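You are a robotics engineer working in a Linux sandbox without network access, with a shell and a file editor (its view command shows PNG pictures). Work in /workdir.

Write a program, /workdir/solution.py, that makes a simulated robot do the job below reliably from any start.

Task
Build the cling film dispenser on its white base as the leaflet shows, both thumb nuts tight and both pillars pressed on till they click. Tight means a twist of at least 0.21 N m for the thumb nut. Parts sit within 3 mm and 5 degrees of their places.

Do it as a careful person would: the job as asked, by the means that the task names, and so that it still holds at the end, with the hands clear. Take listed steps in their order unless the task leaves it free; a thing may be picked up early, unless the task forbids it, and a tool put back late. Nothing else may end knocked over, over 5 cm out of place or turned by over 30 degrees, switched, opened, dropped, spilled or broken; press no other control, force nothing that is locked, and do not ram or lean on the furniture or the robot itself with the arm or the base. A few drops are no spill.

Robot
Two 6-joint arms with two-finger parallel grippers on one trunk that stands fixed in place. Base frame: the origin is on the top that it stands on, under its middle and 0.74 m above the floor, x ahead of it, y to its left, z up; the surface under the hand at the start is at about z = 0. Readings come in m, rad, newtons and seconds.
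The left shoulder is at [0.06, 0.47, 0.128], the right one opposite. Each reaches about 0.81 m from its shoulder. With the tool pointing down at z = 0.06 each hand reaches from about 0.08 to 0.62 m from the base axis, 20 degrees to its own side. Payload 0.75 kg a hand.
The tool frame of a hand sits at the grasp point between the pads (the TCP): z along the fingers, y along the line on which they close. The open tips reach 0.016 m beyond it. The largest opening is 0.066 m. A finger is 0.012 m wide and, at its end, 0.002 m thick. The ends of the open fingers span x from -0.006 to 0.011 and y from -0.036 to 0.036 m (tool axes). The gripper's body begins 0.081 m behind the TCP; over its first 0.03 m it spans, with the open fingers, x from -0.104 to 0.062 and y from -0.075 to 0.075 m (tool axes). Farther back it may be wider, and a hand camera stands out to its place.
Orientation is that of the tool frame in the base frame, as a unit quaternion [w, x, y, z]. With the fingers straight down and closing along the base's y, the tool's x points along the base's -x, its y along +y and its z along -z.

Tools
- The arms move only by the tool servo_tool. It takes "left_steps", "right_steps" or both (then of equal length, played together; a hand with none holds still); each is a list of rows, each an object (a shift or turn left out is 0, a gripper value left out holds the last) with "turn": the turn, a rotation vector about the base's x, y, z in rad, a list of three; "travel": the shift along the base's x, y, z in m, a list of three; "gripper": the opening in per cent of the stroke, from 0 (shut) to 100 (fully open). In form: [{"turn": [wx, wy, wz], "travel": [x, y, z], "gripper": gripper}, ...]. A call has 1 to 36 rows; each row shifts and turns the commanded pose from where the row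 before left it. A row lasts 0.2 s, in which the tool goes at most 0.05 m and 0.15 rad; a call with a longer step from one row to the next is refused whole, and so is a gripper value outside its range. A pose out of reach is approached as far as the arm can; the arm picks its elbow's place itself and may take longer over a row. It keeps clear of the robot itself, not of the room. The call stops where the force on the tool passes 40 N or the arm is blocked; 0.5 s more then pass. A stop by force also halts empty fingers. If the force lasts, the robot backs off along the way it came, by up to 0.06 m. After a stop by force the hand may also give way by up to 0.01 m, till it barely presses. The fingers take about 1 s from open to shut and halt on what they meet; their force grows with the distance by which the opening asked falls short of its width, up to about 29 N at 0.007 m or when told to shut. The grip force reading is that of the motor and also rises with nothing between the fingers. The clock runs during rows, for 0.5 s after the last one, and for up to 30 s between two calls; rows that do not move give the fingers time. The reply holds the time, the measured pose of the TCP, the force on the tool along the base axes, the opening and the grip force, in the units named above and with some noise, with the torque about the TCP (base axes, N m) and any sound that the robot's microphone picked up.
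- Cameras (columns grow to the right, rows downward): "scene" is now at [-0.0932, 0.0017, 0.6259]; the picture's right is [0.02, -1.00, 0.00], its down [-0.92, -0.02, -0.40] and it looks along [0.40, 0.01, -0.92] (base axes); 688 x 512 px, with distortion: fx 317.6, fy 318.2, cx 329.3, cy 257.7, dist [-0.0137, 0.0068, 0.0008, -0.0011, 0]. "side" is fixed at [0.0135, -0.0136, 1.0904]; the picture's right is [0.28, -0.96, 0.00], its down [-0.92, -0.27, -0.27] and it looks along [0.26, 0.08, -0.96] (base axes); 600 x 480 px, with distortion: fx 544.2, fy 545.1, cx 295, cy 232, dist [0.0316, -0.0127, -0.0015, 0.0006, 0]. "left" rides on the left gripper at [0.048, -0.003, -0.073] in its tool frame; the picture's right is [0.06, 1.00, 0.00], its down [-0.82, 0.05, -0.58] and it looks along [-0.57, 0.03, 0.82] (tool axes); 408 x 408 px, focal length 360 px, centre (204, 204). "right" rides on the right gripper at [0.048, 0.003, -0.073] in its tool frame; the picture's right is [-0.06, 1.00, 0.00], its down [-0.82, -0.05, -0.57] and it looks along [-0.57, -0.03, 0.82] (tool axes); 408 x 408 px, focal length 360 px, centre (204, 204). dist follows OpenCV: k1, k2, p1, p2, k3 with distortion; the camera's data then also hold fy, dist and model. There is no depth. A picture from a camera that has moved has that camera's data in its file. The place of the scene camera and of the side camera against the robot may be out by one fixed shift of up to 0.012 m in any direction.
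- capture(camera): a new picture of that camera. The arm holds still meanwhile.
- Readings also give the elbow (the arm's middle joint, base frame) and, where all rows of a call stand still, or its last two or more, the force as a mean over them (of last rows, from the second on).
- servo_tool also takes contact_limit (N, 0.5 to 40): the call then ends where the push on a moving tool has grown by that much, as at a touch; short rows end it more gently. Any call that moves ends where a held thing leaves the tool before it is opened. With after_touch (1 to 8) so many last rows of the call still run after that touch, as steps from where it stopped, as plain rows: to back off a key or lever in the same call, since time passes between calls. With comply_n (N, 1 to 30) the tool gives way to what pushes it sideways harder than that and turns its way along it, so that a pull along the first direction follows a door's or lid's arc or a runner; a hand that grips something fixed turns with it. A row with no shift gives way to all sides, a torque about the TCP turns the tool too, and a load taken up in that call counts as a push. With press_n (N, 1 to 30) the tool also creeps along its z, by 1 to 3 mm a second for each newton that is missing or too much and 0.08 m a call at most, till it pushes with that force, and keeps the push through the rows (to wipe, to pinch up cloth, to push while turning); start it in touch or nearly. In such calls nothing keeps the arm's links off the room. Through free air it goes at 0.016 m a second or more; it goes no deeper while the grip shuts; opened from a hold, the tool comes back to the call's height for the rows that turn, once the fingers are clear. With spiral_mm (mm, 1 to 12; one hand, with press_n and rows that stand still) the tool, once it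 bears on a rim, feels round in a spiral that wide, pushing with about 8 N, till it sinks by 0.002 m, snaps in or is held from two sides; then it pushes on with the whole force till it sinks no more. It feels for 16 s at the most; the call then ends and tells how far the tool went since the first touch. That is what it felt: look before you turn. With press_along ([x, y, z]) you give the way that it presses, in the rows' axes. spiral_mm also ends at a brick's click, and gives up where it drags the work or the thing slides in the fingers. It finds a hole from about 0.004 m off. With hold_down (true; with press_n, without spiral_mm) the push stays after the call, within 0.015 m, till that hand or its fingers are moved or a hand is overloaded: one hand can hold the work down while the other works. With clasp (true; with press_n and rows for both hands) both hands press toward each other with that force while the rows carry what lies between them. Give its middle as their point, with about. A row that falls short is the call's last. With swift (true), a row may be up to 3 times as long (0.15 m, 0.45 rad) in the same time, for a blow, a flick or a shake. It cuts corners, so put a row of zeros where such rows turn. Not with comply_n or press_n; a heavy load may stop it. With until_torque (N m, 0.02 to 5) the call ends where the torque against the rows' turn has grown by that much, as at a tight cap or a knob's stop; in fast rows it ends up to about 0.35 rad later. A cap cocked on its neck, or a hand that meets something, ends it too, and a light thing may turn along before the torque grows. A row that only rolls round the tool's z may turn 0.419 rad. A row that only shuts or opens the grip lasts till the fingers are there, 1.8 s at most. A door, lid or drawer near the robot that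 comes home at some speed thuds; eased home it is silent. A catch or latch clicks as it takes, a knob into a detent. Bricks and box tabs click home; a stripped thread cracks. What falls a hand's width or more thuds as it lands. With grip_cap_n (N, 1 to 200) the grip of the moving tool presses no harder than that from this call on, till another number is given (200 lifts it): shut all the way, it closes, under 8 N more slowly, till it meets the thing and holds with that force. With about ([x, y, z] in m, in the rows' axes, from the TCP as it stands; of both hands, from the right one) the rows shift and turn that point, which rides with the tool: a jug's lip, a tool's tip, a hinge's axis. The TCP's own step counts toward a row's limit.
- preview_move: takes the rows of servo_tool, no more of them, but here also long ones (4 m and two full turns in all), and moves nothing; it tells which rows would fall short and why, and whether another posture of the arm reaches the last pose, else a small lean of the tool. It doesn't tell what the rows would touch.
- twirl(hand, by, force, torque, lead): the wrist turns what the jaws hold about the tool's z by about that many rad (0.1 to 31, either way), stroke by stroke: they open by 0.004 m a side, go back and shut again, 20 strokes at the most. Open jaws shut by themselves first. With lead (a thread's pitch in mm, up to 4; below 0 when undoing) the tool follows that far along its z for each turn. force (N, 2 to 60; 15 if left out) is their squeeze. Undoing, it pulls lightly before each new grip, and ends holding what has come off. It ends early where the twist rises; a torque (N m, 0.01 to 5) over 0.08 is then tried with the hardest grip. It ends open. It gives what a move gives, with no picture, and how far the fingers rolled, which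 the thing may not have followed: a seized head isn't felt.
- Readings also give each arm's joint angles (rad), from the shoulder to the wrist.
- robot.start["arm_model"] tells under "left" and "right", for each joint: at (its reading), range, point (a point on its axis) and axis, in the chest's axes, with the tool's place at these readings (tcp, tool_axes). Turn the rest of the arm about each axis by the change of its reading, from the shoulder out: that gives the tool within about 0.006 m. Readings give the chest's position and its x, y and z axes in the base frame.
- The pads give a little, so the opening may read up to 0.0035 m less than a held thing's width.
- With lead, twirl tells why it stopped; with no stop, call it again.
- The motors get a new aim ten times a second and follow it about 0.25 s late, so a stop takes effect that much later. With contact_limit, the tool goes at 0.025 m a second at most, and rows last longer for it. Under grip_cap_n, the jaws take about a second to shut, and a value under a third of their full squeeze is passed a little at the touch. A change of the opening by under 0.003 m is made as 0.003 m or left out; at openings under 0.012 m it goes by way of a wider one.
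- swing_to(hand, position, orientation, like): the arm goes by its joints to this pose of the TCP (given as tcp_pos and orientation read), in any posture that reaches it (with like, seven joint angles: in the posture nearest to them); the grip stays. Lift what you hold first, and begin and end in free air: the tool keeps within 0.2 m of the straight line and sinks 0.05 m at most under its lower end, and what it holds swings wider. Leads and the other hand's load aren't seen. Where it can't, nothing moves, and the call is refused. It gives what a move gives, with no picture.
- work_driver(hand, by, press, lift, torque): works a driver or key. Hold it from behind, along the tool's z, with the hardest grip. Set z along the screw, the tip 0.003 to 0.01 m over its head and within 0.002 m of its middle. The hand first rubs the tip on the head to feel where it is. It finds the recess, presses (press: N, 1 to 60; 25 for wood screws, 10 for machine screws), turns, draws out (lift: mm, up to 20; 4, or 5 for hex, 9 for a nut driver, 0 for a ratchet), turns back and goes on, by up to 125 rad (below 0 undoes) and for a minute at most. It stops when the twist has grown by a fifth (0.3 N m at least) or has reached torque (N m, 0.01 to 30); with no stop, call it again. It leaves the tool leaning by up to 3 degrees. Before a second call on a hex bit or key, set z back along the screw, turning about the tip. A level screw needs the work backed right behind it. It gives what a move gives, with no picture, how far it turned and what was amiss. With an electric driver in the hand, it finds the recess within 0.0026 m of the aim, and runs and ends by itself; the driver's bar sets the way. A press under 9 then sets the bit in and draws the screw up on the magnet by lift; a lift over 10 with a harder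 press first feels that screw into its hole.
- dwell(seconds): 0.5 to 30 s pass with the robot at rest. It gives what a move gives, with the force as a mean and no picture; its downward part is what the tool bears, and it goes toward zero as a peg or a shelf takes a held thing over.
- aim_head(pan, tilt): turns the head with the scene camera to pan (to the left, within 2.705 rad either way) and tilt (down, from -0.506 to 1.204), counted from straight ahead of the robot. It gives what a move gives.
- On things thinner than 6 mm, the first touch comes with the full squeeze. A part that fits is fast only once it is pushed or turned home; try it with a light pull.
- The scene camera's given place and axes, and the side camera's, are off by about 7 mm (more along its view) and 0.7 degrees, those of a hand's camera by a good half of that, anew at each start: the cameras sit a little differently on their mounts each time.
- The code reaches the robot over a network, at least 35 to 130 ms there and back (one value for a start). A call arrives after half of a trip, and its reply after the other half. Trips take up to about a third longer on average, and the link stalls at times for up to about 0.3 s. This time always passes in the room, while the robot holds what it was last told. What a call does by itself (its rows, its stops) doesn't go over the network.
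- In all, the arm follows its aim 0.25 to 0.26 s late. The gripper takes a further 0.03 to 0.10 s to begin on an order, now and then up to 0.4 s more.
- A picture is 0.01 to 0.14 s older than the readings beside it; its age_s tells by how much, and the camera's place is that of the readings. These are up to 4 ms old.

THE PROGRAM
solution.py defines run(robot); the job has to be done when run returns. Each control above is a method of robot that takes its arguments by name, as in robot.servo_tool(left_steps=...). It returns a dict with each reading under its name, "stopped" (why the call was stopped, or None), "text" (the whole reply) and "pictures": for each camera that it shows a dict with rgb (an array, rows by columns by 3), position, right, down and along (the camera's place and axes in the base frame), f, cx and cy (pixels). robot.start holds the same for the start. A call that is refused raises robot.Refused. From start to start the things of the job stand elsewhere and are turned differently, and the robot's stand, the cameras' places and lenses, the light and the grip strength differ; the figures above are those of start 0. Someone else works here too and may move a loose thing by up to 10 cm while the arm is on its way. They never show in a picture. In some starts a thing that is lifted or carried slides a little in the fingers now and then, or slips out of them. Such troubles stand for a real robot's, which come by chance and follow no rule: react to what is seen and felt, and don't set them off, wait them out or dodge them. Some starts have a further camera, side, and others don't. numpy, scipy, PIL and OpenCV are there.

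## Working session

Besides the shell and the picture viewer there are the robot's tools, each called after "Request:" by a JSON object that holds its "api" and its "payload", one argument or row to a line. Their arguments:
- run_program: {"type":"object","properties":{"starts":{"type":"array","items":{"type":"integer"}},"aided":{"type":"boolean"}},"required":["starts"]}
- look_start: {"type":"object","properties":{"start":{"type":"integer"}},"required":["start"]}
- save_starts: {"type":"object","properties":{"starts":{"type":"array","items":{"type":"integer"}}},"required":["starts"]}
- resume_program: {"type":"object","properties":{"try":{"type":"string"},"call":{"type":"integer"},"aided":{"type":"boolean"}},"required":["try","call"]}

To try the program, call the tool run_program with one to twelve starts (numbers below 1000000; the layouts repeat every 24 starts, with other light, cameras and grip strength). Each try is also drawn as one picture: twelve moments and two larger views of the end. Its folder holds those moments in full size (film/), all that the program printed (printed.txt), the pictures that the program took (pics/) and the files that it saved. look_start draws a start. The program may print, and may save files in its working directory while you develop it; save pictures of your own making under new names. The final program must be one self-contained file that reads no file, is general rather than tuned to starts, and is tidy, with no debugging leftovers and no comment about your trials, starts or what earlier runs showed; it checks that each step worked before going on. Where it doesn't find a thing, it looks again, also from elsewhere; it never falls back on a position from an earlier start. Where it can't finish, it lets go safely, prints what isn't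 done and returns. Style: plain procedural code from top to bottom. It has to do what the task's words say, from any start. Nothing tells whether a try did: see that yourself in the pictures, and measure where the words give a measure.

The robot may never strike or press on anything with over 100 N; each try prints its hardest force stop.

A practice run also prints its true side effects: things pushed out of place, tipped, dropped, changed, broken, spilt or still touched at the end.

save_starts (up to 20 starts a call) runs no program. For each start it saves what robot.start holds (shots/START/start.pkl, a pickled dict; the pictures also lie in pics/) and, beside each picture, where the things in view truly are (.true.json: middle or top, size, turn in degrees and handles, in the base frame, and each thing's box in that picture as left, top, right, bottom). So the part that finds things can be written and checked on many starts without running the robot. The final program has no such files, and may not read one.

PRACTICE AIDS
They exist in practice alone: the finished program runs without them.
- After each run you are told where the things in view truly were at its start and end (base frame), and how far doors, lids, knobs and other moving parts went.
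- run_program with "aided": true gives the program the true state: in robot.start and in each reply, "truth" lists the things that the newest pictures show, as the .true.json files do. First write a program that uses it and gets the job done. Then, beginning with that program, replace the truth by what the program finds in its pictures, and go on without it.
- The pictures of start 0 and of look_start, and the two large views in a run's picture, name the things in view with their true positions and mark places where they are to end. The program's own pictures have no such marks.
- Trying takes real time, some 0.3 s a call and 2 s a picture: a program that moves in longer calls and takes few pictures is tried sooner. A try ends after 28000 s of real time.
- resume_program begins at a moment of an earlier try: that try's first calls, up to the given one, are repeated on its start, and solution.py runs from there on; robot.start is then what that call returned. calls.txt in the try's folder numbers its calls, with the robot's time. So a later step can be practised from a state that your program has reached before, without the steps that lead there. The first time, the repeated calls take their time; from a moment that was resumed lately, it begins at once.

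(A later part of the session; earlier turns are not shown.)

```bash
cd /workdir && cat src/d_arm.py src/e_scene.py
```

```text
# ---------------------------------------------------------------- arm model

JOINTS = [0, 1, 3, 4, 5, 6]
SAG = np.array([0, 1.9, 1.5, 14, 6, 0]) * 1e-3
FRICTION = np.array([3.0, 5.2, 8.0, 3.0, 3.0, 3.2]) * 1e-3
LOAD_FRICTION = np.array([0, 0.9, 0, 0, 0, 0]) * 1e-3
STIFFNESS = np.array([250, 265, 212, 70, 70, 9])
# What calibration estimates: the arm's foot (6), the zeros of the last five joints, the camera's seat (6).
ERROR_SIGMA = np.array([15, 15, 2, 3, 3, 30, 7, 7, 45, 45, 70, 0.6, 0.6, 1.0, 3, 3, 3]) * 1e-3
FULL_OPENING, HAND_LENGTH, EASY_REACH, CRUISE = 0.066, 0.2, 0.572, 0.19


def make_arm(robot, side):
    start = robot.start
    model = start['arm_model'][side]
    axes = np.array(model['axis'])[JOINTS]
    u, _, v = np.linalg.svd(np.array(model['tool_axes']).T)
    tcp = pose(np.add(model['tcp'], start['chest position']), u @ v)
    arm = {'robot': robot, 'side': side, 'at': np.array(model['at'])[JOINTS], 'tool': tcp,
           'axes': axes / np.linalg.norm(axes, axis=1)[:, None], 'range': np.array(model['range'])[JOINTS],
           'points': np.array(model['point'])[JOINTS] + start['chest position'],
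           'seat': inv(tcp) @ stated_pose(start['pictures'][side]), 'sightings': [],
           'hand': np.sign(axes[0, 2]), 'trim': np.zeros(6), 'width': start[side + '_width'],
           'held': None, 'clicked': False, 'shunned': []}
    arm['q'], arm['aim'] = arm['at'], tcp
    set_errors(arm, np.zeros(ERROR_SIGMA.size))
    return arm


def set_errors(arm, errors):
    shoulder = pose(arm['points'][1])
    arm['errors'], arm['zeros'] = errors, np.r_[0, errors[6:11]]
    arm['foot'] = nudged(shoulder, errors[:6]) @ inv(shoulder)
    arm['camera'] = nudged(arm['seat'], errors[11:])


def chain(arm, q):
    """The tool's pose as the readings give it, its Jacobian, and gravity's torque on each joint."""
    T, axes, points = np.eye(4), np.zeros((6, 3)), np.zeros((6, 3))
    for j in range(6):
        axes[j], points[j] = T[:3, :3] @ arm['axes'][j], apply(T, arm['points'][j])
        R = rot(arm['axes'][j] * (q[j] - arm['at'][j]))
        T = T @ pose(arm['points'][j] - R @ arm['points'][j], R)
    T = T @ arm['tool']
    masses = np.triu(np.tile([0.0, 0.9, 0.9, 0.4, 0.8, 0.0], (6, 1)))
    centres = np.vstack([points[0], (points[1] + points[2]) / 2, points[3:], points[5]])
    levers = masses @ centres - masses.sum(1)[:, None] * points
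    load = 9.81 * (levers[:, 0] * axes[:, 1] - levers[:, 1] * axes[:, 0])
    return T, np.vstack([np.cross(axes, T[:3, 3] - points).T, axes.T]), load


def tool(arm, q=None):
    """Where the tool truly is, now or at these joint readings."""
    return arm['foot'] @ chain(arm, (arm['q'] if q is None else q) + arm['zeros'])[0]


def jacobian(arm, point):
    """How the joints shift and turn this point of the tool."""
    T, J, _ = chain(arm, arm['q'])
    J[:3] += np.cross(J[3:].T, T[:3, :3] @ point).T
    return J


def wrist_offset(arm, T):
    return apply(T, (0, 0, -HAND_LENGTH)) - apply(arm['foot'], arm['points'][1])


def solve(arm, goal, q=None):
    """Joint readings that put the tool at the goal, near q or in the usual posture; None if there are none."""
    if q is None:
        x, y, _ = wrist_offset(arm, goal)
        azimuth = np.arctan2(y, x)
        roll = wrap(azimuth - np.arctan2(-goal[1, 0], -goal[0, 0]))
        q = np.array([arm['hand'] * azimuth, 0.3, 1.4, 0, 1.5, arm['hand'] * roll])
    goal = inv(arm['foot']) @ goal
    for _ in range(30):
        T, J, _ = chain(arm, q + arm['zeros'])
        miss = gap(goal, T)
        if np.abs(miss).max() < 2e-5:
            return q if ((q > arm['range'][:, 0] + 0.05) & (q < arm['range'][:, 1] - 0.05)).all() else None
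        step = np.linalg.solve(J.T @ J + 1e-7 * np.eye(6), J.T @ miss)
        q = q + step / max(1.0, np.abs(step).max() / 0.4)
    return None


def read(arm, reply):
    """Takes over a reply's readings; the tool's position sharpens the coarse joint angles."""
    side = arm['side']
    q = np.array(reply[side + '_joint angles'])[JOINTS]
    T, J, _ = chain(arm, q)
    A = np.vstack([np.eye(6) / 0.35e-3, J[:3] / 0.08e-3])
    b = np.r_[np.zeros(6), (reply[side + '_tcp_pos'] - T[:3, 3]) / 0.08e-3]
    arm['q'], arm['width'] = q + np.linalg.lstsq(A, b, rcond=None)[0], reply[side + '_width']
    arm['reply'] = reply
    sounds = ' '.join(text for text in reply['text'].splitlines() if text.startswith('heard'))
    arm['clicked'] |= 'snap' in sounds or 'click' in sounds
    return reply


def pointing(position, yaw=0.0, lean=(0, 0, 0)):
    """The tool pointing down with its camera looking toward yaw, then leaned by a rotation vector."""
    return pose(position, rot(lean) @ rot((0, 0, yaw)) @ np.diag([-1.0, 1.0, -1.0]))


# ---------------------------------------------------------------- motion

def aim_for(arm, q, way):
    """The pose to command so that the soft joints get to q, each moving the given way (-1, 0 or 1)."""
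    load = chain(arm, q)[2]
    return nudged(chain(arm, q - SAG * load + way * (FRICTION + LOAD_FRICTION * np.abs(load)))[0], arm['trim'])


def play(arm, aims, opening=None, **options):
    """Commands these poses, one row each; false if the arm was stopped or the rows were refused."""
    robot, poses = arm['robot'], [arm['aim']]
    for aim in aims:
        last, step = poses[-1], gap(aim, poses[-1])
        parts = int(max(norm(step[:3]) / 0.045, norm(step[3:]) / 0.14)) + 1
        poses += [nudged(last, step * (part + 1) / parts) for part in range(parts)]
    rows = [{'travel': list(step[:3]), 'turn': list(step[3:])} for step in map(gap, poses[1:], poses)]
    if opening is not None:
        rows[0]['gripper'] = float(np.clip(100 * opening / FULL_OPENING, 0, 100))
    for first in range(0, len(rows), 36):
        try:
            reply = read(arm, robot.servo_tool(**{arm['side'] + '_steps': rows[first:first + 36]}, **options))
        except robot.Refused:
            print('REFUSED', traceback.format_exc())  # DEV
            return False
        if reply['stopped'] or 'out of reach' in reply['text']:
            print('STOPPED', reply['stopped'])  # DEV
            # The robot has put its command back to where the arm is.
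            arm['trim'] = np.zeros(6)
            arm['aim'] = aim_for(arm, arm['q'], 0)
            return False
        arm['aim'] = poses[min(first + 36, len(rows))]
    return True


def follow(arm, path, opening=None, learn=0.6, wait=False):
    """Runs along a path of joint angles, then slackens the joints so that they stay put."""
    steps = np.diff([arm['q'], *path], axis=0)
    ways = np.sign(steps) * (np.abs(steps) > 2e-4)
    aims = [aim_for(arm, q, way) for q, way in zip(path, ways)]
    done = play(arm, aims[:wait] * 2 + aims + aims[-1:] + [aim_for(arm, path[-1], 0)], opening)
    LOG.append(('follow', arm['side'], path[-1] - steps.sum(0), path[-1], arm['q'], ways[-1], arm['trim'].copy(), learn, len(steps)))  # DEV
    if done:
        short = chain(arm, arm['q'])[1] @ ((path[-1] - arm['q']) * np.abs(ways[-1]))
        arm['trim'] += learn * np.clip(short, -0.015, 0.015)
    return done


def line(arm, q, goal, speed, end=None):
    """Joint angles along a straight line from q to the goal, with a soft start and stop; None if out of reach."""
    end = solve(arm, goal, q) if end is None else end
    if end is None:
        return None
    start, path = tool(arm, q), []
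    step = gap(goal, start)
    rows = int(max(norm(step[:3]) / (0.2 * speed), np.abs(end - q).max() / 0.12) * 1.4) + 2
    ramp = 1 - np.cos(np.pi * np.arange(1, rows + 1) / (rows + 0.6))
    for share in ramp / ramp[-1]:
        between = q + share * (end - q)
        T = nudged(start, step * share)
        if np.abs(end - q).max() > 0.8:
            T[:3, :3] = tool(arm, between)[:3, :3]
        exact = solve(arm, T, between)
        path.append(between if exact is None else exact)
    return path


def move(arm, goal, speed=0.08, opening=None, learn=0.5):
    path = line(arm, arm['q'], goal, speed)
    return path is not None and follow(arm, path, opening, learn)


def aloft(arm, T, tucked=False):
    """The pose at cruising height, drawn into easy reach; tucked, also away from the leaflet and the pole."""
    T = raised(T, max(0.0, CRUISE - T[2, 3]))
    if tucked:
        T[0, 3] = np.clip(T[0, 3], 0.2, 0.39)
    wrist = wrist_offset(arm, T)
    T[:2, 3] -= wrist[:2] * max(0.0, 1 - np.sqrt(EASY_REACH ** 2 - wrist[2] ** 2) / norm(wrist[:2]))
    return T


def way_up(arm, T):
    """The two poses at cruising height over T; a tool that can't lean like that up there is set plumb."""
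    legs = [aloft(arm, T), aloft(arm, T, True)]
    if any(solve(arm, leg) is None for leg in legs):
        plumb = pointing(T[:3, 3], np.arctan2(-T[0, 1], T[1, 1]))
        legs = [aloft(arm, plumb), aloft(arm, plumb, True)]
    return legs


def travel(arm, goal, opening=None):
    """Goes up, across at cruising height, and down to the goal."""
    here, q, path = tool(arm), arm['q'], []
    step = gap(goal, here)
    if norm(step[:2]) < 0.035 and norm(step[3:]) < 0.25:
        return move(arm, goal, opening=opening)
    for number, leg in enumerate(way_up(arm, here) + way_up(arm, goal)[::-1] + [goal]):
        if number == 4 or np.abs(gap(leg, tool(arm, q))).max() > 0.012:
            part = line(arm, q, leg, 0.18, solve(arm, leg) if number == 2 else None)
            if part is None:
                return False
            path, q = path + part, part[-1]
    return follow(arm, path, opening)


def settle(arm, goal, side=0.5 * MM, height=1.5 * MM, angle=0.6 * DEG, point=(0, 0, 0), tries=10):
    """Pulses single joints till a point of the tool is that near its goal."""
    tolerance, urge, trim = np.array([side, side, height, angle, angle, angle]), np.zeros(6), arm['trim'].copy()
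    for attempt in range(tries + 1):
        miss = gap(goal @ pose(point), tool(arm) @ pose(point)) / tolerance
        if max(norm(miss[:2]), abs(miss[2]), norm(miss[3:])) < 1 + attempt / tries:
            LOG.append(('settle', arm['side'], attempt, miss * tolerance))  # DEV
            return True
        J = jacobian(arm, point) / tolerance[:, None]
        scatter = np.linalg.norm(J, axis=0) * np.array([0.6, 1.5, 2.5, 2.5, 2.5, 2.5]) * 1e-3
        options = []
        for used in np.array(list(np.ndindex(*[2] * 6)))[1:]:
            A = J * used
            step = np.linalg.solve(A.T @ A + 400 * np.eye(6), A.T @ miss)
            options.append((norm(miss - J @ step) ** 2 + 0.5 * norm(scatter * used) ** 2, tuple(step)))
        step, before = np.array(min(options)[1]), arm['q']
        pulse = aim_for(arm, before + step, np.sign(step) * (1 + urge))
        if not play(arm, [pulse, pulse, aim_for(arm, before + step, 0)]):
            return False
        short = (before + step - arm['q']) * np.abs(np.sign(step))
        stuck = np.abs(arm['q'] - before) < 0.3 * np.abs(step)
        urge = np.clip(urge + 0.3 * short * np.sign(step) / FRICTION + 0.1 * stuck, -0.6, 1.0)
        arm['trim'] += 0.3 * chain(arm, arm['q'])[1] @ np.clip(short, -0.02, 0.02)
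    LOG.append(('settle', arm['side'], 99, miss * tolerance))  # DEV
    # Something may be in the way, so the shortfall tells nothing about the arm.
    arm['trim'] = trim
    return False


def set_fingers(arm, opening):
    return play(arm, [arm['aim']] * 3, opening)


def rest_pose(arm):
    return pointing((0.3, arm['points'][1][1], 0.25))


def park(arm):
    return travel(arm, rest_pose(arm))


def swing_aside(arm):
    """Goes by the joints to the rest pose; this also makes the commanded pose known."""
    robot, goal = arm['robot'], rest_pose(arm)
    x, y, z, w = Rotation.from_matrix(goal[:3, :3]).as_quat()
    try:
        read(arm, robot.swing_to(hand=arm['side'], position=list(goal[:3, 3]), orientation=[w, x, y, z]))
    except robot.Refused:
        return False
    arm['aim'] = goal
    return True


# ---------------------------------------------------------------- finding things with the scene camera

BASE_TOP = 10 * MM
COUNTS = {'ring': 1, 'bracket': 2, 'pillar': 2, 'nut': 2, 'rod': 2, 'film': 1, 'roller': 2}
REST_HEIGHT = {'ring': 14, 'bracket': 0, 'pillar': 0, 'nut': 0, 'rod': 26, 'film': 37, 'roller': 26}
REST_YAWS = {'bracket': range(0, 360, 12), 'pillar': [0], 'nut': [0], 'rod': range(0, 180, 5)}
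# How a thing lies that has tipped over: a bracket on its wall, a pillar on its side.
TIPPED = {'bracket': pose((0, 0, 2.9 * MM), rot((np.pi / 2, 0, 0))),
          'pillar': pose((0, 25 * MM, 10 * MM), rot((np.pi / 2, 0, 0)))}
# The angles (degrees) at which it may be propped up from there by something under it.
PROPS = {'bracket': (0, 15, 32), 'pillar': (0,)}
GLANCES = ((0, 0), (0.35, 0), (-0.35, 0), (0, -0.2))
TABLE_SPOTS = [(x, y) for x in np.arange(0.02, 0.6, 0.08) for y in np.arange(-0.56, 0.57, 0.08)]


def solids(things):
    return [piece for thing in things for piece in moved(SHAPES[thing['kind']], thing['T'])]


def white_balance(view, base):
    """The factors that make the base's face a neutral grey of 200."""
    face = np.array(block(np.linspace(-0.11, 0.11, 15), np.linspace(-0.15, 0.15, 21), [0]))
    pixels = project(view, apply(base, face))
    pixels = pixels[in_sight(view, pixels)]
    return 200 / np.percentile(sample(view['rgb'], pixels[None])[0], 70, axis=0)


def find_base(picture):
    """The base's pose, and the scene camera's error and white balance as the base shows them; or None."""
    stated = stated_pose(picture)
    view = make_view(picture, stated)
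    red, blue = view['rgb'][..., 0], view['rgb'][..., 2]
    pale = ((red > 0.85 * blue) & (red > 0.6 * np.percentile(red, 98))).astype(np.float32)
    rests = [flat(0, 0, BASE_TOP, yaw * DEG) for yaw in range(-18, 19, 6)]
    score, guess = search(view, SHAPES['base'][:1], rests, pale, pale, [s for s in TABLE_SPOTS if s[0] < 0.4])
    T, share, _ = fit(view, SHAPES['base'], guess, [0.02, 0.02, 0.015, 0.015, 0.015, 0.1], span=10)
    if score < 0.6 or share < 0.6:
        return None
    base = flat(*T[:2, 3], BASE_TOP, yaw_of(T))
    return base, inv(stated) @ base @ inv(T) @ stated, white_balance(view, T)


def find_leaflet(view, base):
    guesses = [flat(base[0, 3] + 0.16, base[1, 3] + y) for y in np.arange(-0.24, 0.2, 0.03)]
    fits = [fit(view, SHAPES['leaflet'], guess, [0.02, 0.03, 1e-3, 1e-3, 0.02, 0.1], span=14) for guess in guesses]
    return max(fits, key=lambda entry: entry[1])[0]


def over_base(cell, T):
    x, y, _ = np.abs(apply(inv(cell['base']), T[:3, 3]))
    return x < 0.1235 and y < 0.164


def tipped(thing):
    return thing['kind'] in TIPPED and thing['T'][2, 2] < 0.7


def at_height(T, eye, height):
    """T slid along the line of sight to that height."""
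    ray = T[:3, 3] - eye
    return pose(T[:3, 3] + ray * (height - T[2, 3]) / ray[2], T[:3, :3])


def rests_of(kind, near):
    """The ways in which a thing may rest, each in all its turns; only from near by is a tipped thing told apart."""
    yaws = REST_YAWS.get(kind, range(0, 180, 10))
    ways = [[flat(0, 0, REST_HEIGHT[kind] * MM, yaw * DEG) for yaw in yaws]]
    for prop in PROPS.get(kind, ()) if near else ():
        propped = pose(axes=rot((-prop * DEG, 0, 0))) @ TIPPED[kind]
        ways.append([flat(0, 0, 0, yaw * DEG) @ propped for yaw in range(0, 360, 12)])
    return ways


def find_things(cell, view, kind, near=False):
    """The things of a kind that lie loose and aren't noted yet; places that twice proved empty don't count."""
    shape, found, count, eye = SHAPES[kind], [], missing(cell, kind), view['T'][:3, 3]
    known = cell['things'] + [a for a in cell['misses'] if a['kind'] == kind
                              and sum(norm(gap(a['T'], b['T'])[:2]) < 0.012 for b in cell['misses']) > 1]
    colour, sigma = shape[0]['colour'], [0.005, 0.005, 1e-4, 1e-3, 1e-3, 0.1]
    mask = np.float32(colour_mask(view['rgb'], colour) & (view['hidden'] == 0))
    while len(found) < count:
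        alike = [thing for thing in known + found if thing['kind'] != 'base' or colour in LIGHT]
        taken, options = silhouette(view, solids(alike), grow=1), []
        for rests in rests_of(kind, near):
            score, guess = search(view, shape, rests, mask * (1 - 0.75 * taken), mask * (1 - taken), TABLE_SPOTS)
            LOG.append(('search', kind, score))  # DEV
            if not REST_HEIGHT[kind] and over_base(cell, guess):
                guess = at_height(guess, eye, guess[2, 3] + BASE_TOP)
            if score > 0.42:
                T, share, _ = fit(view, shape, guess, sigma, solids(known + found), span=12 if near else 5)
                options.append((score + share, {'kind': kind, 'T': T, 'doubt': 1 - score, 'eye': eye}))
        if near: print('   options', [(round(v, 2), round(t['doubt'], 2), round(np.arccos(min(1, t['T'][2, 2])) / DEG)) for v, t in options])  # DEV
        if not options:
            break
        found.append(max(options, key=lambda entry: entry[0])[1])
    return found


def scene_picture(cell, glance):
    if glance != cell['glance']:
        cell['robot'].aim_head(pan=cell['head'][0] + glance[0], tilt=cell['head'][1] + glance[1])
        cell['glance'] = glance
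    return cell['robot'].capture(camera='scene')['pictures']['scene']


def scene_view(cell, picture):
    return make_view(picture, stated_pose(picture) @ cell['scene_error'], cell['balance'])


def missing(cell, kind):
    return COUNTS[kind] - sum(thing['kind'] == kind for thing in cell['things'])


def survey(cell, wanted):
    """Notes where the loose things lie; looks from other head angles too till the wanted kinds are all found."""
    cell['things'] = [thing for thing in cell['things'] if thing['kind'] not in COUNTS or thing.get('seen')]
    for glance in GLANCES:
        view = scene_view(cell, scene_picture(cell, glance))
        for kind in COUNTS:
            cell['things'] += find_things(cell, view, kind)
        if not any(missing(cell, kind) for kind in wanted):
            break
    print('survey', ' '.join('%s(%d,%d,%d;%.1f)' % (t['kind'][:3], *(t['T'][:2, 3] * 1000), yaw_of(t['T']) / DEG, t['doubt']) for t in cell['things'] if t['kind'] in COUNTS and not t.get('seen')))  # DEV
```

```bash
cd /workdir && cat src/f_hand.py; sed -n 185,240p runs/031_start8/trace.txt; echo; sed -n 212,262p runs/031_start17/trace.txt
```

```text
# ---------------------------------------------------------------- measuring with the hand cameras

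PADS, FASTENED = pose((0, 0, 6 * MM)), ('nut', 'pillar')


def hand_view(arm):
    """A new picture from the hand, placed by the calibrated arm, with the fingers masked."""
    picture = arm['robot'].capture(camera=arm['side'])['pictures'][arm['side']]
    view = make_view(picture, arm['camera'])
    view['hidden'] = silhouette(view, finger_shape(arm['width']), grow=4)
    view['T'] = tool(arm) @ arm['camera']
    return view


def best_fit(view, shape, guess, sigma, others, span, steps):
    """The best of several fits, each begun a step away from the guess."""
    fits = [fit(view, shape, guess, sigma, others, span, nudged(guess, np.array(step, float))) for step in steps]
    best = max(fits, key=lambda entry: entry[1])
    fit(view, shape, guess, sigma, others, 3, best[0])  # DEV
    return best


def star(reach, turn=0.0):
    steps = [(0, 0), (reach, 0), (-reach, 0), (0, reach), (0, -reach)][:5 if reach else 1]
    return [(x, y, 0, 0, 0, a) for x, y in steps for a in sorted({0.0, turn, -turn})]


def calibrate(arm, base):
    """Finds the arm's errors that bring all its sightings of the base into agreement."""
    def residuals(errors):
        set_errors(arm, errors)
        return np.concatenate([root @ gap(tool(arm, q) @ arm['camera'] @ seen, base)
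                               for q, seen, root in arm['sightings']])

    errors = arm['errors']
    for _ in range(4):
        miss = residuals(errors)
        J = np.array([(residuals(errors + 1e-6 * e) - miss) / 1e-6 for e in np.eye(errors.size)]).T
        misfit = np.sum(miss.reshape(-1, 6) ** 2, axis=1)
        weight = np.repeat(1 / (1 + misfit / (4 * np.median(misfit) + 20)) ** 2, 6)
        errors = errors - np.linalg.solve(J.T @ (J * weight[:, None]) + np.diag(ERROR_SIGMA ** -2),
                                          J.T @ (weight * miss) + errors / ERROR_SIGMA ** 2)
    set_errors(arm, errors)
    return np.sum(residuals(errors).reshape(-1, 6) ** 2, axis=1)


def sight_base(cell, arm, view, others=()):
    """Measures the base in a hand's picture and sharpens that arm's calibration by it."""
    base, known = cell['base'], len(arm['sightings'])
    steps, span = (star(0.015, 0.07), 30) if known < 2 else (star(0.006), 20) if known < 5 else (star(0), 8)
    doubt = np.array([0.02] * 3 + [0.06] * 3) / (1 if known < 5 else 5)
    T, share, information = best_fit(view, SHAPES['base'], base, doubt, others, span, steps)
    SHOW(view, 'base %.2f' % share)  # DEV
    print('  base', arm['side'], '%.2f' % share, gap(T, base)[:3] * 1000, gap(T, base)[3:] / DEG)  # DEV
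    if share < 0.7:
        return False
    if not known:
        arm['balance'] = white_balance(view, T)
    noise = np.linalg.inv(4 * information + 100 * np.eye(6)) + np.diag([0.3 * MM] * 3 + [1.5e-3] * 3) ** 2
    variances, axes = np.linalg.eigh(noise)
    arm['sightings'].append((arm['q'], inv(view['T']) @ T, (axes / np.sqrt(variances)).T))
    arm['misfit'] = calibrate(arm, base)
    view['T'] = tool(arm) @ arm['camera']
    return True


def seat_camera(arm):
    """Finds where the camera sits on the hand from how it sees the fingers."""
    view = make_view(arm['robot'].capture(camera=arm['side'])['pictures'][arm['side']], arm['seat'])
    T, share, _ = best_fit(view, finger_shape(arm['width']), np.eye(4), [3 * MM] * 3 + [6e-3] * 3, (), 30, star(4 * MM))
    SHOW(view, 'fingers %.2f' % share)  # DEV
    if share > 0.7:
        arm['seat'] = pose((-1.1 * MM, 0, 0), rot((0, 2e-3, 0))) @ inv(T) @ arm['seat']
        set_errors(arm, arm['errors'])
    return share > 0.7


def learn_arm(cell, arm):
    """Looks at the base from several sides till the arm's errors are known."""
    sign = np.sign(arm['points'][1][1])
    vantages = [(0.03, 0.09, 0.30, -50, 0), (-0.06, 0.08, 0.22, -130, 8), (0.05, 0.12, 0.20, -80, -8),
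                (-0.06, 0.06, 0.21, 0, 10), (0.04, 0.12, 0.21, 50, 0), (-0.07, 0.03, 0.19, -40, -12),
                (0.05, 0.13, 0.18, 5, 12), (-0.05, 0.1, 0.26, -90, 0), (0.0, 0.1, 0.26, 20, 0)]
    seated = False
    for x, y, distance, yaw, lean in vantages:
        T = pointing((0, 0, 0), sign * yaw * DEG, (0, lean * DEG, 0))
        camera = T @ arm['seat']
        T[:3, 3] = apply(cell['base'], (x, sign * y, 0)) - camera[:3, 2] * distance - camera[:3, 3]
        T[2, 3] = max(T[2, 3], 0.11)
        T[:2, 3] = aloft(arm, T, True)[:2, 3]
        path = line(arm, arm['q'], T, 0.18, solve(arm, T)) if arm['sightings'] else None
        if (follow(arm, path) if path else travel(arm, T, FULL_OPENING)):
            seated = seated or seat_camera(arm)
            if seated and sight_base(cell, arm, hand_view(arm)) and np.sum(arm['misfit'] < 40) >= 7:
                break
    print(arm['side'], 'errors', arm['errors'] * 1000, 'misfit', arm.get('misfit'))  # DEV
    return len(arm['sightings']) >= 5 and park(arm)


def look_over(cell, arm, kind, spot):
    """The things of a kind, not noted yet, that a hand's camera finds from high over a spot of the table."""
    x, y = np.subtract(spot, arm['points'][1][:2])
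    T = pointing((0, 0, 0), np.arctan2(y, x)) @ pose(axes=rot((0, 12 * DEG, 0)))
    camera = T @ arm['camera']
    T[:3, 3] = np.r_[spot, 0] - 0.36 * camera[:3, 2] - camera[:3, 3]
    T = aloft(arm, T, True)
    ray = np.r_[spot, 0] - (T @ arm['camera'])[:3, 3]
    if not travel(arm, nudged(T, np.r_[0, 0, 0, np.cross(camera[:3, 2], ray / norm(ray))]), FULL_OPENING):
        return []
    view = hand_view(arm)
    finds = find_things(cell, dict(view, rgb=np.float32(view['rgb'] * arm['balance'])), kind, near=True)
    SHOW(view, 'over %s' % kind)  # DEV
    print('  look over', kind, spot, [(t['T'][:3, 3] * 1000, round(yaw_of(t['T']) / DEG), tipped(t), round(t['doubt'], 2)) for t in finds], len(CALLS))  # DEV
    return [dict(thing, seen=tipped(thing)) for thing in finds if thing['doubt'] < 0.4]


def scout(cell, kind):
    """Searches the table with both hand cameras for a thing that the head doesn't see, and notes the clearest find."""
    finds = []
    for arm in cell['arms'].values():
        for x, y in ((0.15, 0.12), (0.22, 0.36), (0.45, 0.4), (0.4, 0.12)):
            finds += look_over(cell, arm, kind, (x, np.sign(arm['points'][1][1]) * y))
        park(arm)
    cell['things'] += sorted(finds, key=lambda thing: thing['doubt'])[:1]


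def look_again(cell, arm, thing):
    """Looks whether a thing that wasn't found, or has slipped out, lies tipped over near its last place."""
    cell['things'] = [other for other in cell['things'] if other is not thing]
    for find in filter(tipped, look_over(cell, arm, thing['kind'], thing['T'][:2, 3])):
        cell['things'].append(find)
        cell['misses'] = []


def measure(view, kind, guess, sigma, others, steps):
    """The best fit of a thing, its share and its covariance; a nut's ribs are tried in several places."""
    shapes = [moved(SHAPES[kind], flat(0, 0, 0, turn * DEG)) for turn in range(0, 45 if kind == 'nut' else 1, 9)]
    fits = [best_fit(view, shape, guess, sigma, others, 16, steps) for shape in shapes]
    T, share, information = max(fits, key=lambda entry: entry[1])
    fit(view, shapes[int(np.argmax([f[1] for f in fits]))], guess, sigma, others, 3, T)  # DEV
    return T, share, np.linalg.inv(information + np.linalg.inv(sigma))


def around(cell, thing):
    return solids(other for other in cell['things'] if other is not thing)


def locate(cell, arm, thing, along, across):
    """Measures a resting thing whose place is in doubt by so much; false if it is not there."""
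    view, kind, T, others = hand_view(arm), thing['kind'], thing['T'], around(cell, thing)
    axes = np.kron(np.eye(2), flat(0, 0, 0, yaw_of(T))[:3, :3])
    turn = 0.05 if kind == 'nut' else 15 * across
    sigma = axes @ np.diag([along, across, 0.35 * MM, 0.007, 0.007, turn]) ** 2 @ axes.T
    steps = [axes @ (x * along, y * across, 0, 0, 0, 0) for x, y, *_ in star(1) + [(2, 0), (-2, 0)]]
    found, share, spread = measure(view, kind, T, sigma, others, steps)
    if share < 0.75 and kind not in FASTENED:
        # It may have fallen off its holder, or lean on something.
        roll = {'ring': 4, 'bracket': 12}.get(kind, 0) * DEG
        sigma += axes @ np.diag([along, across, (12 if REST_HEIGHT[kind] else 4) * MM, roll, 4 * DEG, 0]) ** 2 @ axes.T
        if REST_HEIGHT[kind]:
            falls = [gap(at_height(T, thing['eye'], T[2, 3] + drop * MM), T) for drop in (-20, -10, 0, 10)]
        else:
            falls = [axes @ (0, 0, 0, tilt * DEG, 0, 0) for tilt in (-14, 0, 14)]
        fallen = measure(view, kind, T, sigma, others, [fall + step for fall in falls for step in steps])
        if fallen[1] > share + 0.15:
            found, share, spread = fallen
            print('FALLEN')  # DEV
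    SHOW(view, 'locate %s %.2f' % (kind, share))  # DEV
    print('  locate', kind, '%.2f' % share, gap(found, T)[:3] * 1000, gap(found, T)[3:] / DEG, 'sd', np.diag(spread)[:3] ** .5 * 1000)  # DEV
    if share < 0.55 or np.diag(spread)[:2].max() > (2.5 * MM) ** 2:
        return False
    thing['T'] = found
    return True


def fit_held(cell, arm, view, doubt, steps):
    """The held thing's pose in the tool, and its share.

    Doubt and steps are in mm and degrees, along these axes: level between the pads, across them, down between them."""
    thing, here = arm['held'], tool(arm)
    guess, level = here @ arm['grasp'], np.cross((0, 0, 1), here[:3, 1])
    axes = np.array([level / norm(level), here[:3, 1], np.cross(level / norm(level), here[:3, 1])])
    lever = np.kron(np.eye(2), axes.T)
    lever[:3, 3:] = np.cross(axes, guess[:3, 3] - (here @ PADS)[:3, 3]).T
    lever *= np.repeat((MM, DEG), 3)
    sigma = lever @ np.diag(doubt) ** 2 @ lever.T
    T, share, _ = measure(view, thing['kind'], guess, sigma, around(cell, thing), [lever @ step for step in steps])
    g = np.linalg.solve(lever, gap(T, guess)); print('   fit_held', thing['kind'], doubt[2], '%.2f' % share, g[:3], g[3:], 'w %.1f' % (arm['width'] * 1000))  # DEV
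    SHOW(view, 'held %s %s %.2f' % (thing['kind'], doubt[2], share))  # DEV
    return inv(here) @ T, share


def note_grasp(cell, arm):
    """Measures how a thing that has just been gripped lies in the fingers."""
    steps = [(0, y, 0, 0, 0, 0) for y in (0, 0.8, -0.8)]
    grasp, share = fit_held(cell, arm, hand_view(arm), (0.7, 0.6, 0.7, 0.7, 0.7, 1.0), steps)
    if share > 0.5:
        arm['grasp'] = grasp


def check_grasp(cell, arm, view):
    """Measures the held thing again, since it may have slid or swung in the pads; false if it can't be made out."""
    slides = ((0, 0, 0), (5, 0, 0), (-5, 0, 0), (0, 6, 0), (0, 0, 7), (0, 0, -7), (0, 6, 7), (0, 6, -7))
    swings = [(0, z, turn) for z in (-3, 4) for turn in (-36, -25, -14, 14, 25, 36)]
    grasp, share = fit_held(cell, arm, view, (0.4, 0.25, 0.4, 0.25, 0.4, 0.3), [np.zeros(6)])
    for reach, pitch, starts, margin in ((4, 5, slides, 0.04), (7, 20, swings, 0.2)):
        # A picture taken along a lying thing can't tell a shift along it from a tilt; things slide downward.
        doubt = (0.15 * reach if arm['held']['kind'] in LYING else reach, 0.4, reach, 0.5, pitch, 0.5)
        slid, slid_share = fit_held(cell, arm, view, doubt, [(x, 0, z, 0, turn, 0) for x, z, turn in starts])
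        if slid_share > share + margin + 0.08 * (norm(gap(slid, grasp)[:3]) < 2 * MM):
            grasp, share = slid, slid_share
            print('SLID', len(CALLS))  # DEV
        if share > 0.6:
            break
    if share > 0.45:
        arm['grasp'] = grasp
    arm['held']['T'] = tool(arm) @ arm['grasp']
    return share > 0.45


def in_place(kind, T, seat):
    """Whether a thing is in its seat; a stud or peg holds a fastened thing upright, so its height counts most."""
    miss, leeway = gap(T, seat), 2 if kind in FASTENED else 1
    return abs(miss[2]) < 4 * MM and norm(miss[:2]) < leeway * 2.2 * MM and norm(miss[3:]) < leeway * 2.5 * DEG


def seated(cell, arm, thing, seat):
    """Looks at a thing that has been let go, from two heights if need be; true if it is in its seat.

    A fastened thing that can't be made out counts as seated, since its click or its twist has been felt."""
    sigma = np.diag([2 * MM, 2 * MM, 3 * MM, 2 * DEG, 2 * DEG, 2 * DEG]) ** 2
    askew = [(0, 0, 7 * MM, *(seat[:3, 1] * tilt * DEG)) for tilt in (-5, 0, 5)]
    steps = star(3 * MM) + askew + [(0, 0, 13 * MM, 0, 0, 0)]
    thing['seen'] = False
    for distance in (0.0, 0.05):
        if distance:
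            move(arm, nudged(tool(arm), np.r_[-distance * tool(arm)[:3, 2] + (0, 0, 0.01), np.zeros(3)]))
        view = hand_view(arm)
        T, share, _ = measure(view, thing['kind'], seat, sigma, around(cell, thing), steps)
        level, level_share, _ = measure(view, thing['kind'], seat, sigma * np.diag([1, 1, 0.01, 0.02, 0.02, 1]),
                                        around(cell, thing), star(0))
        print('  level %.2f loose %.2f' % (level_share, share), gap(T, seat)[:3] * 1000)  # DEV
        if level_share > share - (0.02 if thing['kind'] in LYING else 0.08):
            T, share = level, level_share
        SHOW(view, 'seated %s %.2f' % (thing['kind'], share))  # DEV
        print('  seated', thing['kind'], '%.2f' % share, gap(T, seat)[:3] * 1000, gap(T, seat)[3:] / DEG)  # DEV
        if share > 0.5:
            thing['T'], thing['seen'] = T, True
            if in_place(thing['kind'], T, seat):
                return True
    return thing['kind'] in FASTENED and not thing['seen']
   fit_held rod 0.7 0.97 [ 0.25  0.15 -0.11] [-0.01 -0.01  0.11] w 11.9
INJECT bias 3.29789083092682
   fit_held rod 0.4 0.97 [0.17 0.   0.14] [-0.   -0.06 -0.04] w 11.9
   fit_held rod 4 0.97 [0.37 0.01 0.26] [-0.   -0.21 -0.04] w 11.9
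  base left 0.97 [-0.3   0.11  0.34] [0.2  0.19 0.1 ]
   lower 16.6 [ 0.66 -0.34 16.8 ] [0.22 0.04 0.17]
   lower 11.7 [ 0.6  -2.28 15.52] [-0.48  0.03  0.13]
   lower 6.8 [ 0.01 -0.71  8.85] [-0.    0.08 -0.07]
   lower 1.9 [ 0.25 -0.71  2.25] [-0.04  0.12 -0.12]
   lower -3.0 [ 0.55 -1.72 -0.45] [ 0.02  0.11 -0.1 ]
   fit_held rod 0.4 0.93 [0.15 0.06 0.05] [-0.    0.15 -0.04] w 11.9
   fit_held rod 4 0.97 [0.37 0.06 0.23] [-0.01  0.77 -0.04] w 11.9
  at bottom True [ 0.6  -1.57 -0.5 ] [ 0.16  0.11 -0.03]
   fit_held rod 0.4 0.98 [ 0.33 -0.    0.22] [ 0.    0.5  -0.02] w 11.9
   fit_held rod 4 0.97 [ 0.39 -0.    0.15] [-0.01  0.62 -0.02] w 11.9
  base left 1.00 [-0.01  0.36  0.12] [0.22 0.2  0.1 ]
   lower 16.6 [ 0.02  0.64 14.6 ] [0.28 0.19 0.19]
   lower 11.7 [ 0.02 -0.62 10.54] [-0.02  0.    0.15]
   lower 6.8 [-0.04 -0.33  4.59] [ 0.03 -0.03  0.02]
   lower 1.9 [ 0.12 -0.25  3.19] [-0.04 -0.19  0.11]
   lower -3.0 [-0.13 -0.82 -0.56] [-0.25 -0.09 -0.04]
   fit_held rod 0.4 0.92 [ 0.13  0.   -0.16] [-0.    0.16 -0.09] w 11.9
   fit_held rod 4 0.97 [ 0.36  0.01 -0.14] [-0.    0.86 -0.11] w 11.9
  at bottom True [-0.15 -0.72 -0.39] [-0.11 -0.09  0.08]
  level 1.00 loose 1.00 [ 1.07  1.29 -0.3 ]
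  seated rod 1.00 [ 1.02  1.71 -0.04] [ 0.02 -0.    0.01]
Done: near rod
survey rin(276,-404,53;0.1) pil(136,-230,0;0.3) pil(267,-194,0;0.3) nut(86,-148,-1;0.1) nut(-6,-602,0;0.2) fil(482,324,72;0.2)
carry left film cost 0.8  lean 0.0 q [ 0.35  0.41  1.64 -0.04  1.05 -1.48] [ 0.97  0.59  1.06 -0.04  1.45 -0.55] 315
  locate film 1.00 [-0.81 -3.7   0.06] [-0.05  0.01  0.07] sd [0.12 0.21 0.26]
  locate film 0.98 [ 0.02  0.48 -0.47] [ 0.12 -0.03 -0.  ] sd [0.1  0.28 0.14]
  gripped film w 59.8 [-0.25 -0.51  0.29] [ 0.15  0.34 -0.07]
   fit_held film 0.7 0.73 [0.08 0.2  0.39] [ 0.02 -0.26 -0.13] w 59.8
INJECT bias 3.1491685702395893
   fit_held film 0.4 0.91 [ 0.04  0.01 -0.08] [ 0.   -0.95 -0.05] w 59.8
   fit_held film 4 0.90 [ 0.08  0.01 -0.09] [ 0.01 -1.03 -0.04] w 59.8
  base left 0.96 [-0.05 -0.2  -0.66] [ 0.11 -0.02  0.03]
   lower 8.3 [ 0.4  -1.47 12.45] [-0.31 -0.06 -0.01]
   fit_held film 0.4 0.93 [ 0.03 -0.04 -0.07] [ 0.   -0.06 -0.  ] w 59.8
   fit_held film 4 0.93 [ 0.08 -0.04 -0.07] [ 0.   -0.07 -0.  ] w 59.8
  base left 0.96 [-0.05  0.16 -0.46] [ 0.07 -0.02  0.01]
   lower 8.3 [ 0.34 -0.06  6.83] [ 0.07 -0.07  0.07]
   lower 2.7 [0.16 0.3  2.71] [ 0.08 -0.06  0.07]
   lower -3.0 [ 1.25 -0.27 -0.13] [-0.24 -0.26  0.02]
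   fit_held film 0.4 0.95 [ 0.04 -0.05 -0.13] [-0.    0.13 -0.02] w 59.8
   fit_held film 4 0.96 [ 0.11 -0.08 -0.2 ] [-0.01  0.23 -0.05] w 59.8
  at bottom True [ 1.22 -0.25  0.  ] [-0.11 -0.26  0.04]
  level 1.00 loose 0.98 [0.84 2.61 1.07]
  seated film 1.00 [1.02 2.18 0.17] [-0.1  0.  -0.1]
  level 0.97 loose 0.97 [0.67 1.85 1.17]
  seated film 0.97 [0.52 0.92 0.06] [-0.06  0.    0.43]
Done: film roll
The dispenser is built.

survey rin(237,-467,84;0.1) pil(261,-280,0;0.3) pil(236,-328,0;0.3) nut(100,-274,3;0.2) nut(88,-220,1;0.2) rod(135,257,100;0.0) fil(376,307,100;0.1)
carry left rod cost 3.4  lean 10.0 q [ 1.19 -0.29  2.6   0.06  0.67 -0.24] [ 1.14  0.67  1.05 -0.08  1.2  -0.43] 296
  locate rod 1.00 [ 2.75 -0.   -0.02] [0.01 0.01 0.21] sd [0.15 0.55 0.34]
  locate rod 0.99 [-0.3   0.09 -0.18] [ 0.17  0.04 -0.06] sd [0.1  0.44 0.3 ]
  gripped rod w 11.9 [ 0.93 -0.11  0.86] [-0.06 -0.2  -0.13]
   fit_held rod 0.7 0.96 [0.15 0.08 0.25] [-0.01 -0.05 -0.09] w 11.9
INJECT bias 3.7561978582641364
   fit_held rod 0.4 0.96 [0.05 0.02 0.3 ] [ 0.   -0.38 -0.09] w 11.9
   fit_held rod 4 0.95 [0.2  0.04 0.54] [-0.02 -0.6  -0.09] w 11.9
  base left 0.90 [-0.26  0.31  0.01] [0.11 0.33 0.02]
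   lower 16.6 [-0.43  0.19 16.95] [-0.12  0.11 -0.09]
   lower 11.7 [-0.09  1.14 10.63] [ 0.12 -0.02  0.01]
   lower 6.8 [0.09 1.08 7.32] [-0.04 -0.14 -0.26]
   lower 1.9 [-0.03 -0.04  6.64] [-0.33 -0.27 -0.35]
   fit_held rod 0.4 0.84 [-0.   -0.03 -0.43] [0.02 0.71 0.51] w 11.9
   fit_held rod 4 0.95 [0.18 0.02 0.34] [0.06 4.35 0.32] w 11.9
  at bottom True [-0.15 -0.08  7.04] [ 0.46 -0.27 -0.73]
   fit_held rod 0.4 0.84 [-0.   -0.03 -0.29] [0.01 0.57 0.01] w 11.9
   fit_held rod 4 0.94 [0.18 0.05 0.94] [ 0.01  3.91 -0.2 ] w 11.9
  base left 0.91 [ 0.16 -0.05  0.35] [ 0.1   0.32 -0.03]
   lower 16.6 [-0.37  0.52 16.95] [ 0.19 -0.04 -0.  ]
   lower 11.7 [-0.4  -0.72 14.34] [-0.15 -0.08 -0.11]
   lower 6.8 [-0.75 -0.74  8.27] [-0.23 -0.16 -0.  ]
   lower 1.9 [-0.54 -0.88  5.08] [-0.24 -0.28 -0.27]
   lower -3.0 [-0.53 -0.84  0.51] [-0.43 -0.09 -0.01]
   fit_held rod 0.4 0.89 [-0.   -0.03  0.13] [-0.   -0.27 -0.23] w 11.9
   fit_held rod 4 0.96 [0.21 0.   0.94] [ 0.03  0.9  -0.28] w 11.9
  at bottom True [-0.52 -0.89  0.43] [-0.74 -0.09  0.17]
  level 1.00 loose 1.00 [-0.01  1.42 -0.46]
  seated rod 1.00 [-0.09  1.98 -0.05] [ 0.03 -0.    0.3 ]
Done: near rod
survey rin(237,-467,84;0.1) pil(261,-280,0;0.3) pil(236,-328,0;0.3) nut(100,-274,3;0.2) nut(88,-220,1;0.2) fil(377,307,100;0.1)
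carry left film cost 5.4  lean 20.0 q [ 0.29  0.1   2.16  0.46  0.78 -1.4 ] [ 1.02  0.64  1.02  0.05  1.1  -0.61] 338
  locate film 1.00 [ 0.62 -4.77  0.22] [-0.07 -0.03  0.19] sd [0.1  0.25 0.26]
  locate film 1.00 [-0.54  0.14 -0.87] [ 0.19  0.11 -0.06] sd [0.09 0.41 0.13]
  gripped film w 59.5 [-0.69 -0.12 -0.14] [ 0.14  0.32 -0.18]
   fit_held film 0.7 0.96 [0.22 0.17 0.53] [-0.05 -0.19 -0.16] w 59.5
INJECT bias 2.502228042306423
   fit_held film 0.4 0.94 [ 0.1   0.12 -0.2 ] [ 0.01 -0.48  0.19] w 59.5
   fit_held film 4 0.94 [ 0.33  0.11 -0.19] [-0.   -0.54  0.16] w 59.5
  base left 0.00 [0. 0. 0.] [0. 0. 0.]
   lower 8.3 [-0.21  0.03  7.34] [0.18 0.04 0.19]
   lower 2.7 [-0.51  0.93 -0.03] [0.2  0.04 0.04]
   lower -3.0 [ 0.31 -0.91 -0.39] [-0.37 -0.3  -0.17]
   fit_held film 0.4 0.97 [ 0.19 -0.04  0.08] [-0.01  0.59 -0.08] w 59.5
   fit_held film 4 0.97 [ 0.23 -0.01 -0.03] [-0.    0.71 -0.04] w 59.5
  at bottom True [ 0.3  -0.77 -0.47] [ 0.2  -0.31  0.02]
  level 1.00 loose 0.99 [-0.11  1.04 -0.21]
  seated film 1.00 [-0.21  1.16 -0.01] [ 0.   -0.    0.03]
Done: film roll
The dispenser is built.
```

```bash
cd /workdir && cat an47.py; grep -h "  seated \(rod\|roller\|film\)" runs/029_*/trace.txt | awk '{gsub(/[\[\]]/," "); print $2,$3,$4,$5,$6}' | sort | awk '{printf "%s %s x%6.2f y%6.2f z%6.2f\n",$1,$2,$3,$4,$5}' | column -c 200; ls runs/029_start109; cat stats.sh
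```

```text
from tools import *
import re
V=load('devlog','a_geom','b_shapes','c_vision','d_arm','e_scene','f_hand','g_plan','h_work','i_main'); globals().update({k:v for k,v in V.items() if k not in('print','run','truth')})
np.set_printoptions(linewidth=200,suppress=True,precision=2)
TR={'029_start103':(-1,-1,-1,1,0),'029_start104':(0,-2,0,1,-1),'029_start105':(0,-1,-1,1,-1),'029_start106':(0,0,0,1,-1),'029_start107':(0,0,0,1,0),'029_start108':(0,1,1,1,-1),
'029_start109':(0,-1,None,0,0),'029_start110':(0,-1,2,-1,-1),'029_start111':(-1,0,-1,-1,0),'029_start112':(-1,1,1,0,-2),'029_start113':(0,0,0,0,-1),'029_start114':(0,-2,0,1,-2),
'030_start109':(0,1,-1,1,1),'030_start114':(-2,0,0,1,0),'030_start2':(-1,-1,0,-1,2),'030_start4':(-1,-1,-2,-1,-1),'030_start107':(2,3,None,None,None)}
out=[]
for run,tr in TR.items():
    C,L,I,cell=pickle.load(open(f'runs/{run}/log.pkl','rb'))
    steps=job_steps()[7:]; seats=[cell['base']@s[2] for s in steps]
    last={}
    for n,x in enumerate(I):
        if x[1].startswith('seated') and x[1].split()[1] in LYING and I[n-1][1].startswith('held'):
            T=I[n-1][2]['last'][-1]; k=int(np.argmin([norm(gap(T,s)[:3]) for s in seats])); last[k]=n
    for k,n in sorted(last.items()):
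        if tr[k] is None: continue
        kind=steps[k][1]; held=I[n-2][2]; T=held['last'][-1]; seat=seats[k]
        if seat[:3,0]@T[:3,0]<0: seat=seat@flat(0,0,0,np.pi)
        others=solids([t for t in cell['things'] if (t.get('built') or t['kind']=='leaflet') and not any(norm(gap(t['T'],s)[:3])<1e-3 for s in seats[k:])])
        res=[]
        for view in (held,I[n][2]):
            view=dict(view,rgb=np.float32(view['rgb']))
            sigma=np.diag([2*MM,2*MM,0.3*MM,.28*DEG,.28*DEG,2*DEG])**2
            U,share,sp=measure(view,kind,seat,sigma,others,star(0))
            res+=[gap(U,seat)[1]*1000,share]
        out.append((k,tr[k],gap(T,seat)[1]*1000,*res,gap(T,seat)[2]*1000)); print(run,steps[k][0],np.array(out[-1][1:]))
out=np.array(out); pickle.dump(out,open('v/an47.pkl','wb'))
for name,ks in (('roller',(0,1)),('rod',(2,3)),('film',(4,))):
    o=out[np.isin(out[:,0],ks)]
    print(name,len(o),[ '%s %.2f+-%.2f'%(l,(o[:,c]-o[:,1]).mean(),(o[:,c]-o[:,1]).std()) for l,c in (('chain',2),('level held',3),('seated',5))], 'share min',o[:,4].min())
calls.txt
film
film.png
log.pkl
pics
printed.txt
solution.py
trace.txt
for d in runs/$1_start*; do f=$d/trace.txt; echo "$(basename $d) fail=$(grep -c 'CARRY FAILED' $f) slid=$(grep -c SLID $f) notbuilt=$(grep 'NOT BUILT' $f | grep -vc relay) noplan=$(grep -c 'NO PLAN' $f) fallen=$(grep -c FALLEN $f) stop=$(grep STOPPED $f | grep -vc -i torque) bottoms=$(grep -c 'at bottom' $f) blind=$(grep -c 'at bottom False' $f) descents=$(awk '/^   lower/{if(!p)n++;p=1;next}{p=0}END{print n}' $f) carries=$(grep -c '^carry' $f) $(grep -h -B40 'CARRY FAILED' $f | awk '/^carry/{k=$3} /CARRY FAILED/{printf "[%s %s] ",k,$0}')"; done
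grep -h ">>" runs/$1_start*/trace.txt | sed 's/.*\[//' | sed 's/[0-9.]\+/N/g' | sort | uniq -c | sort -rn | cut -c1-200 | head -12bash: column: command not found
```

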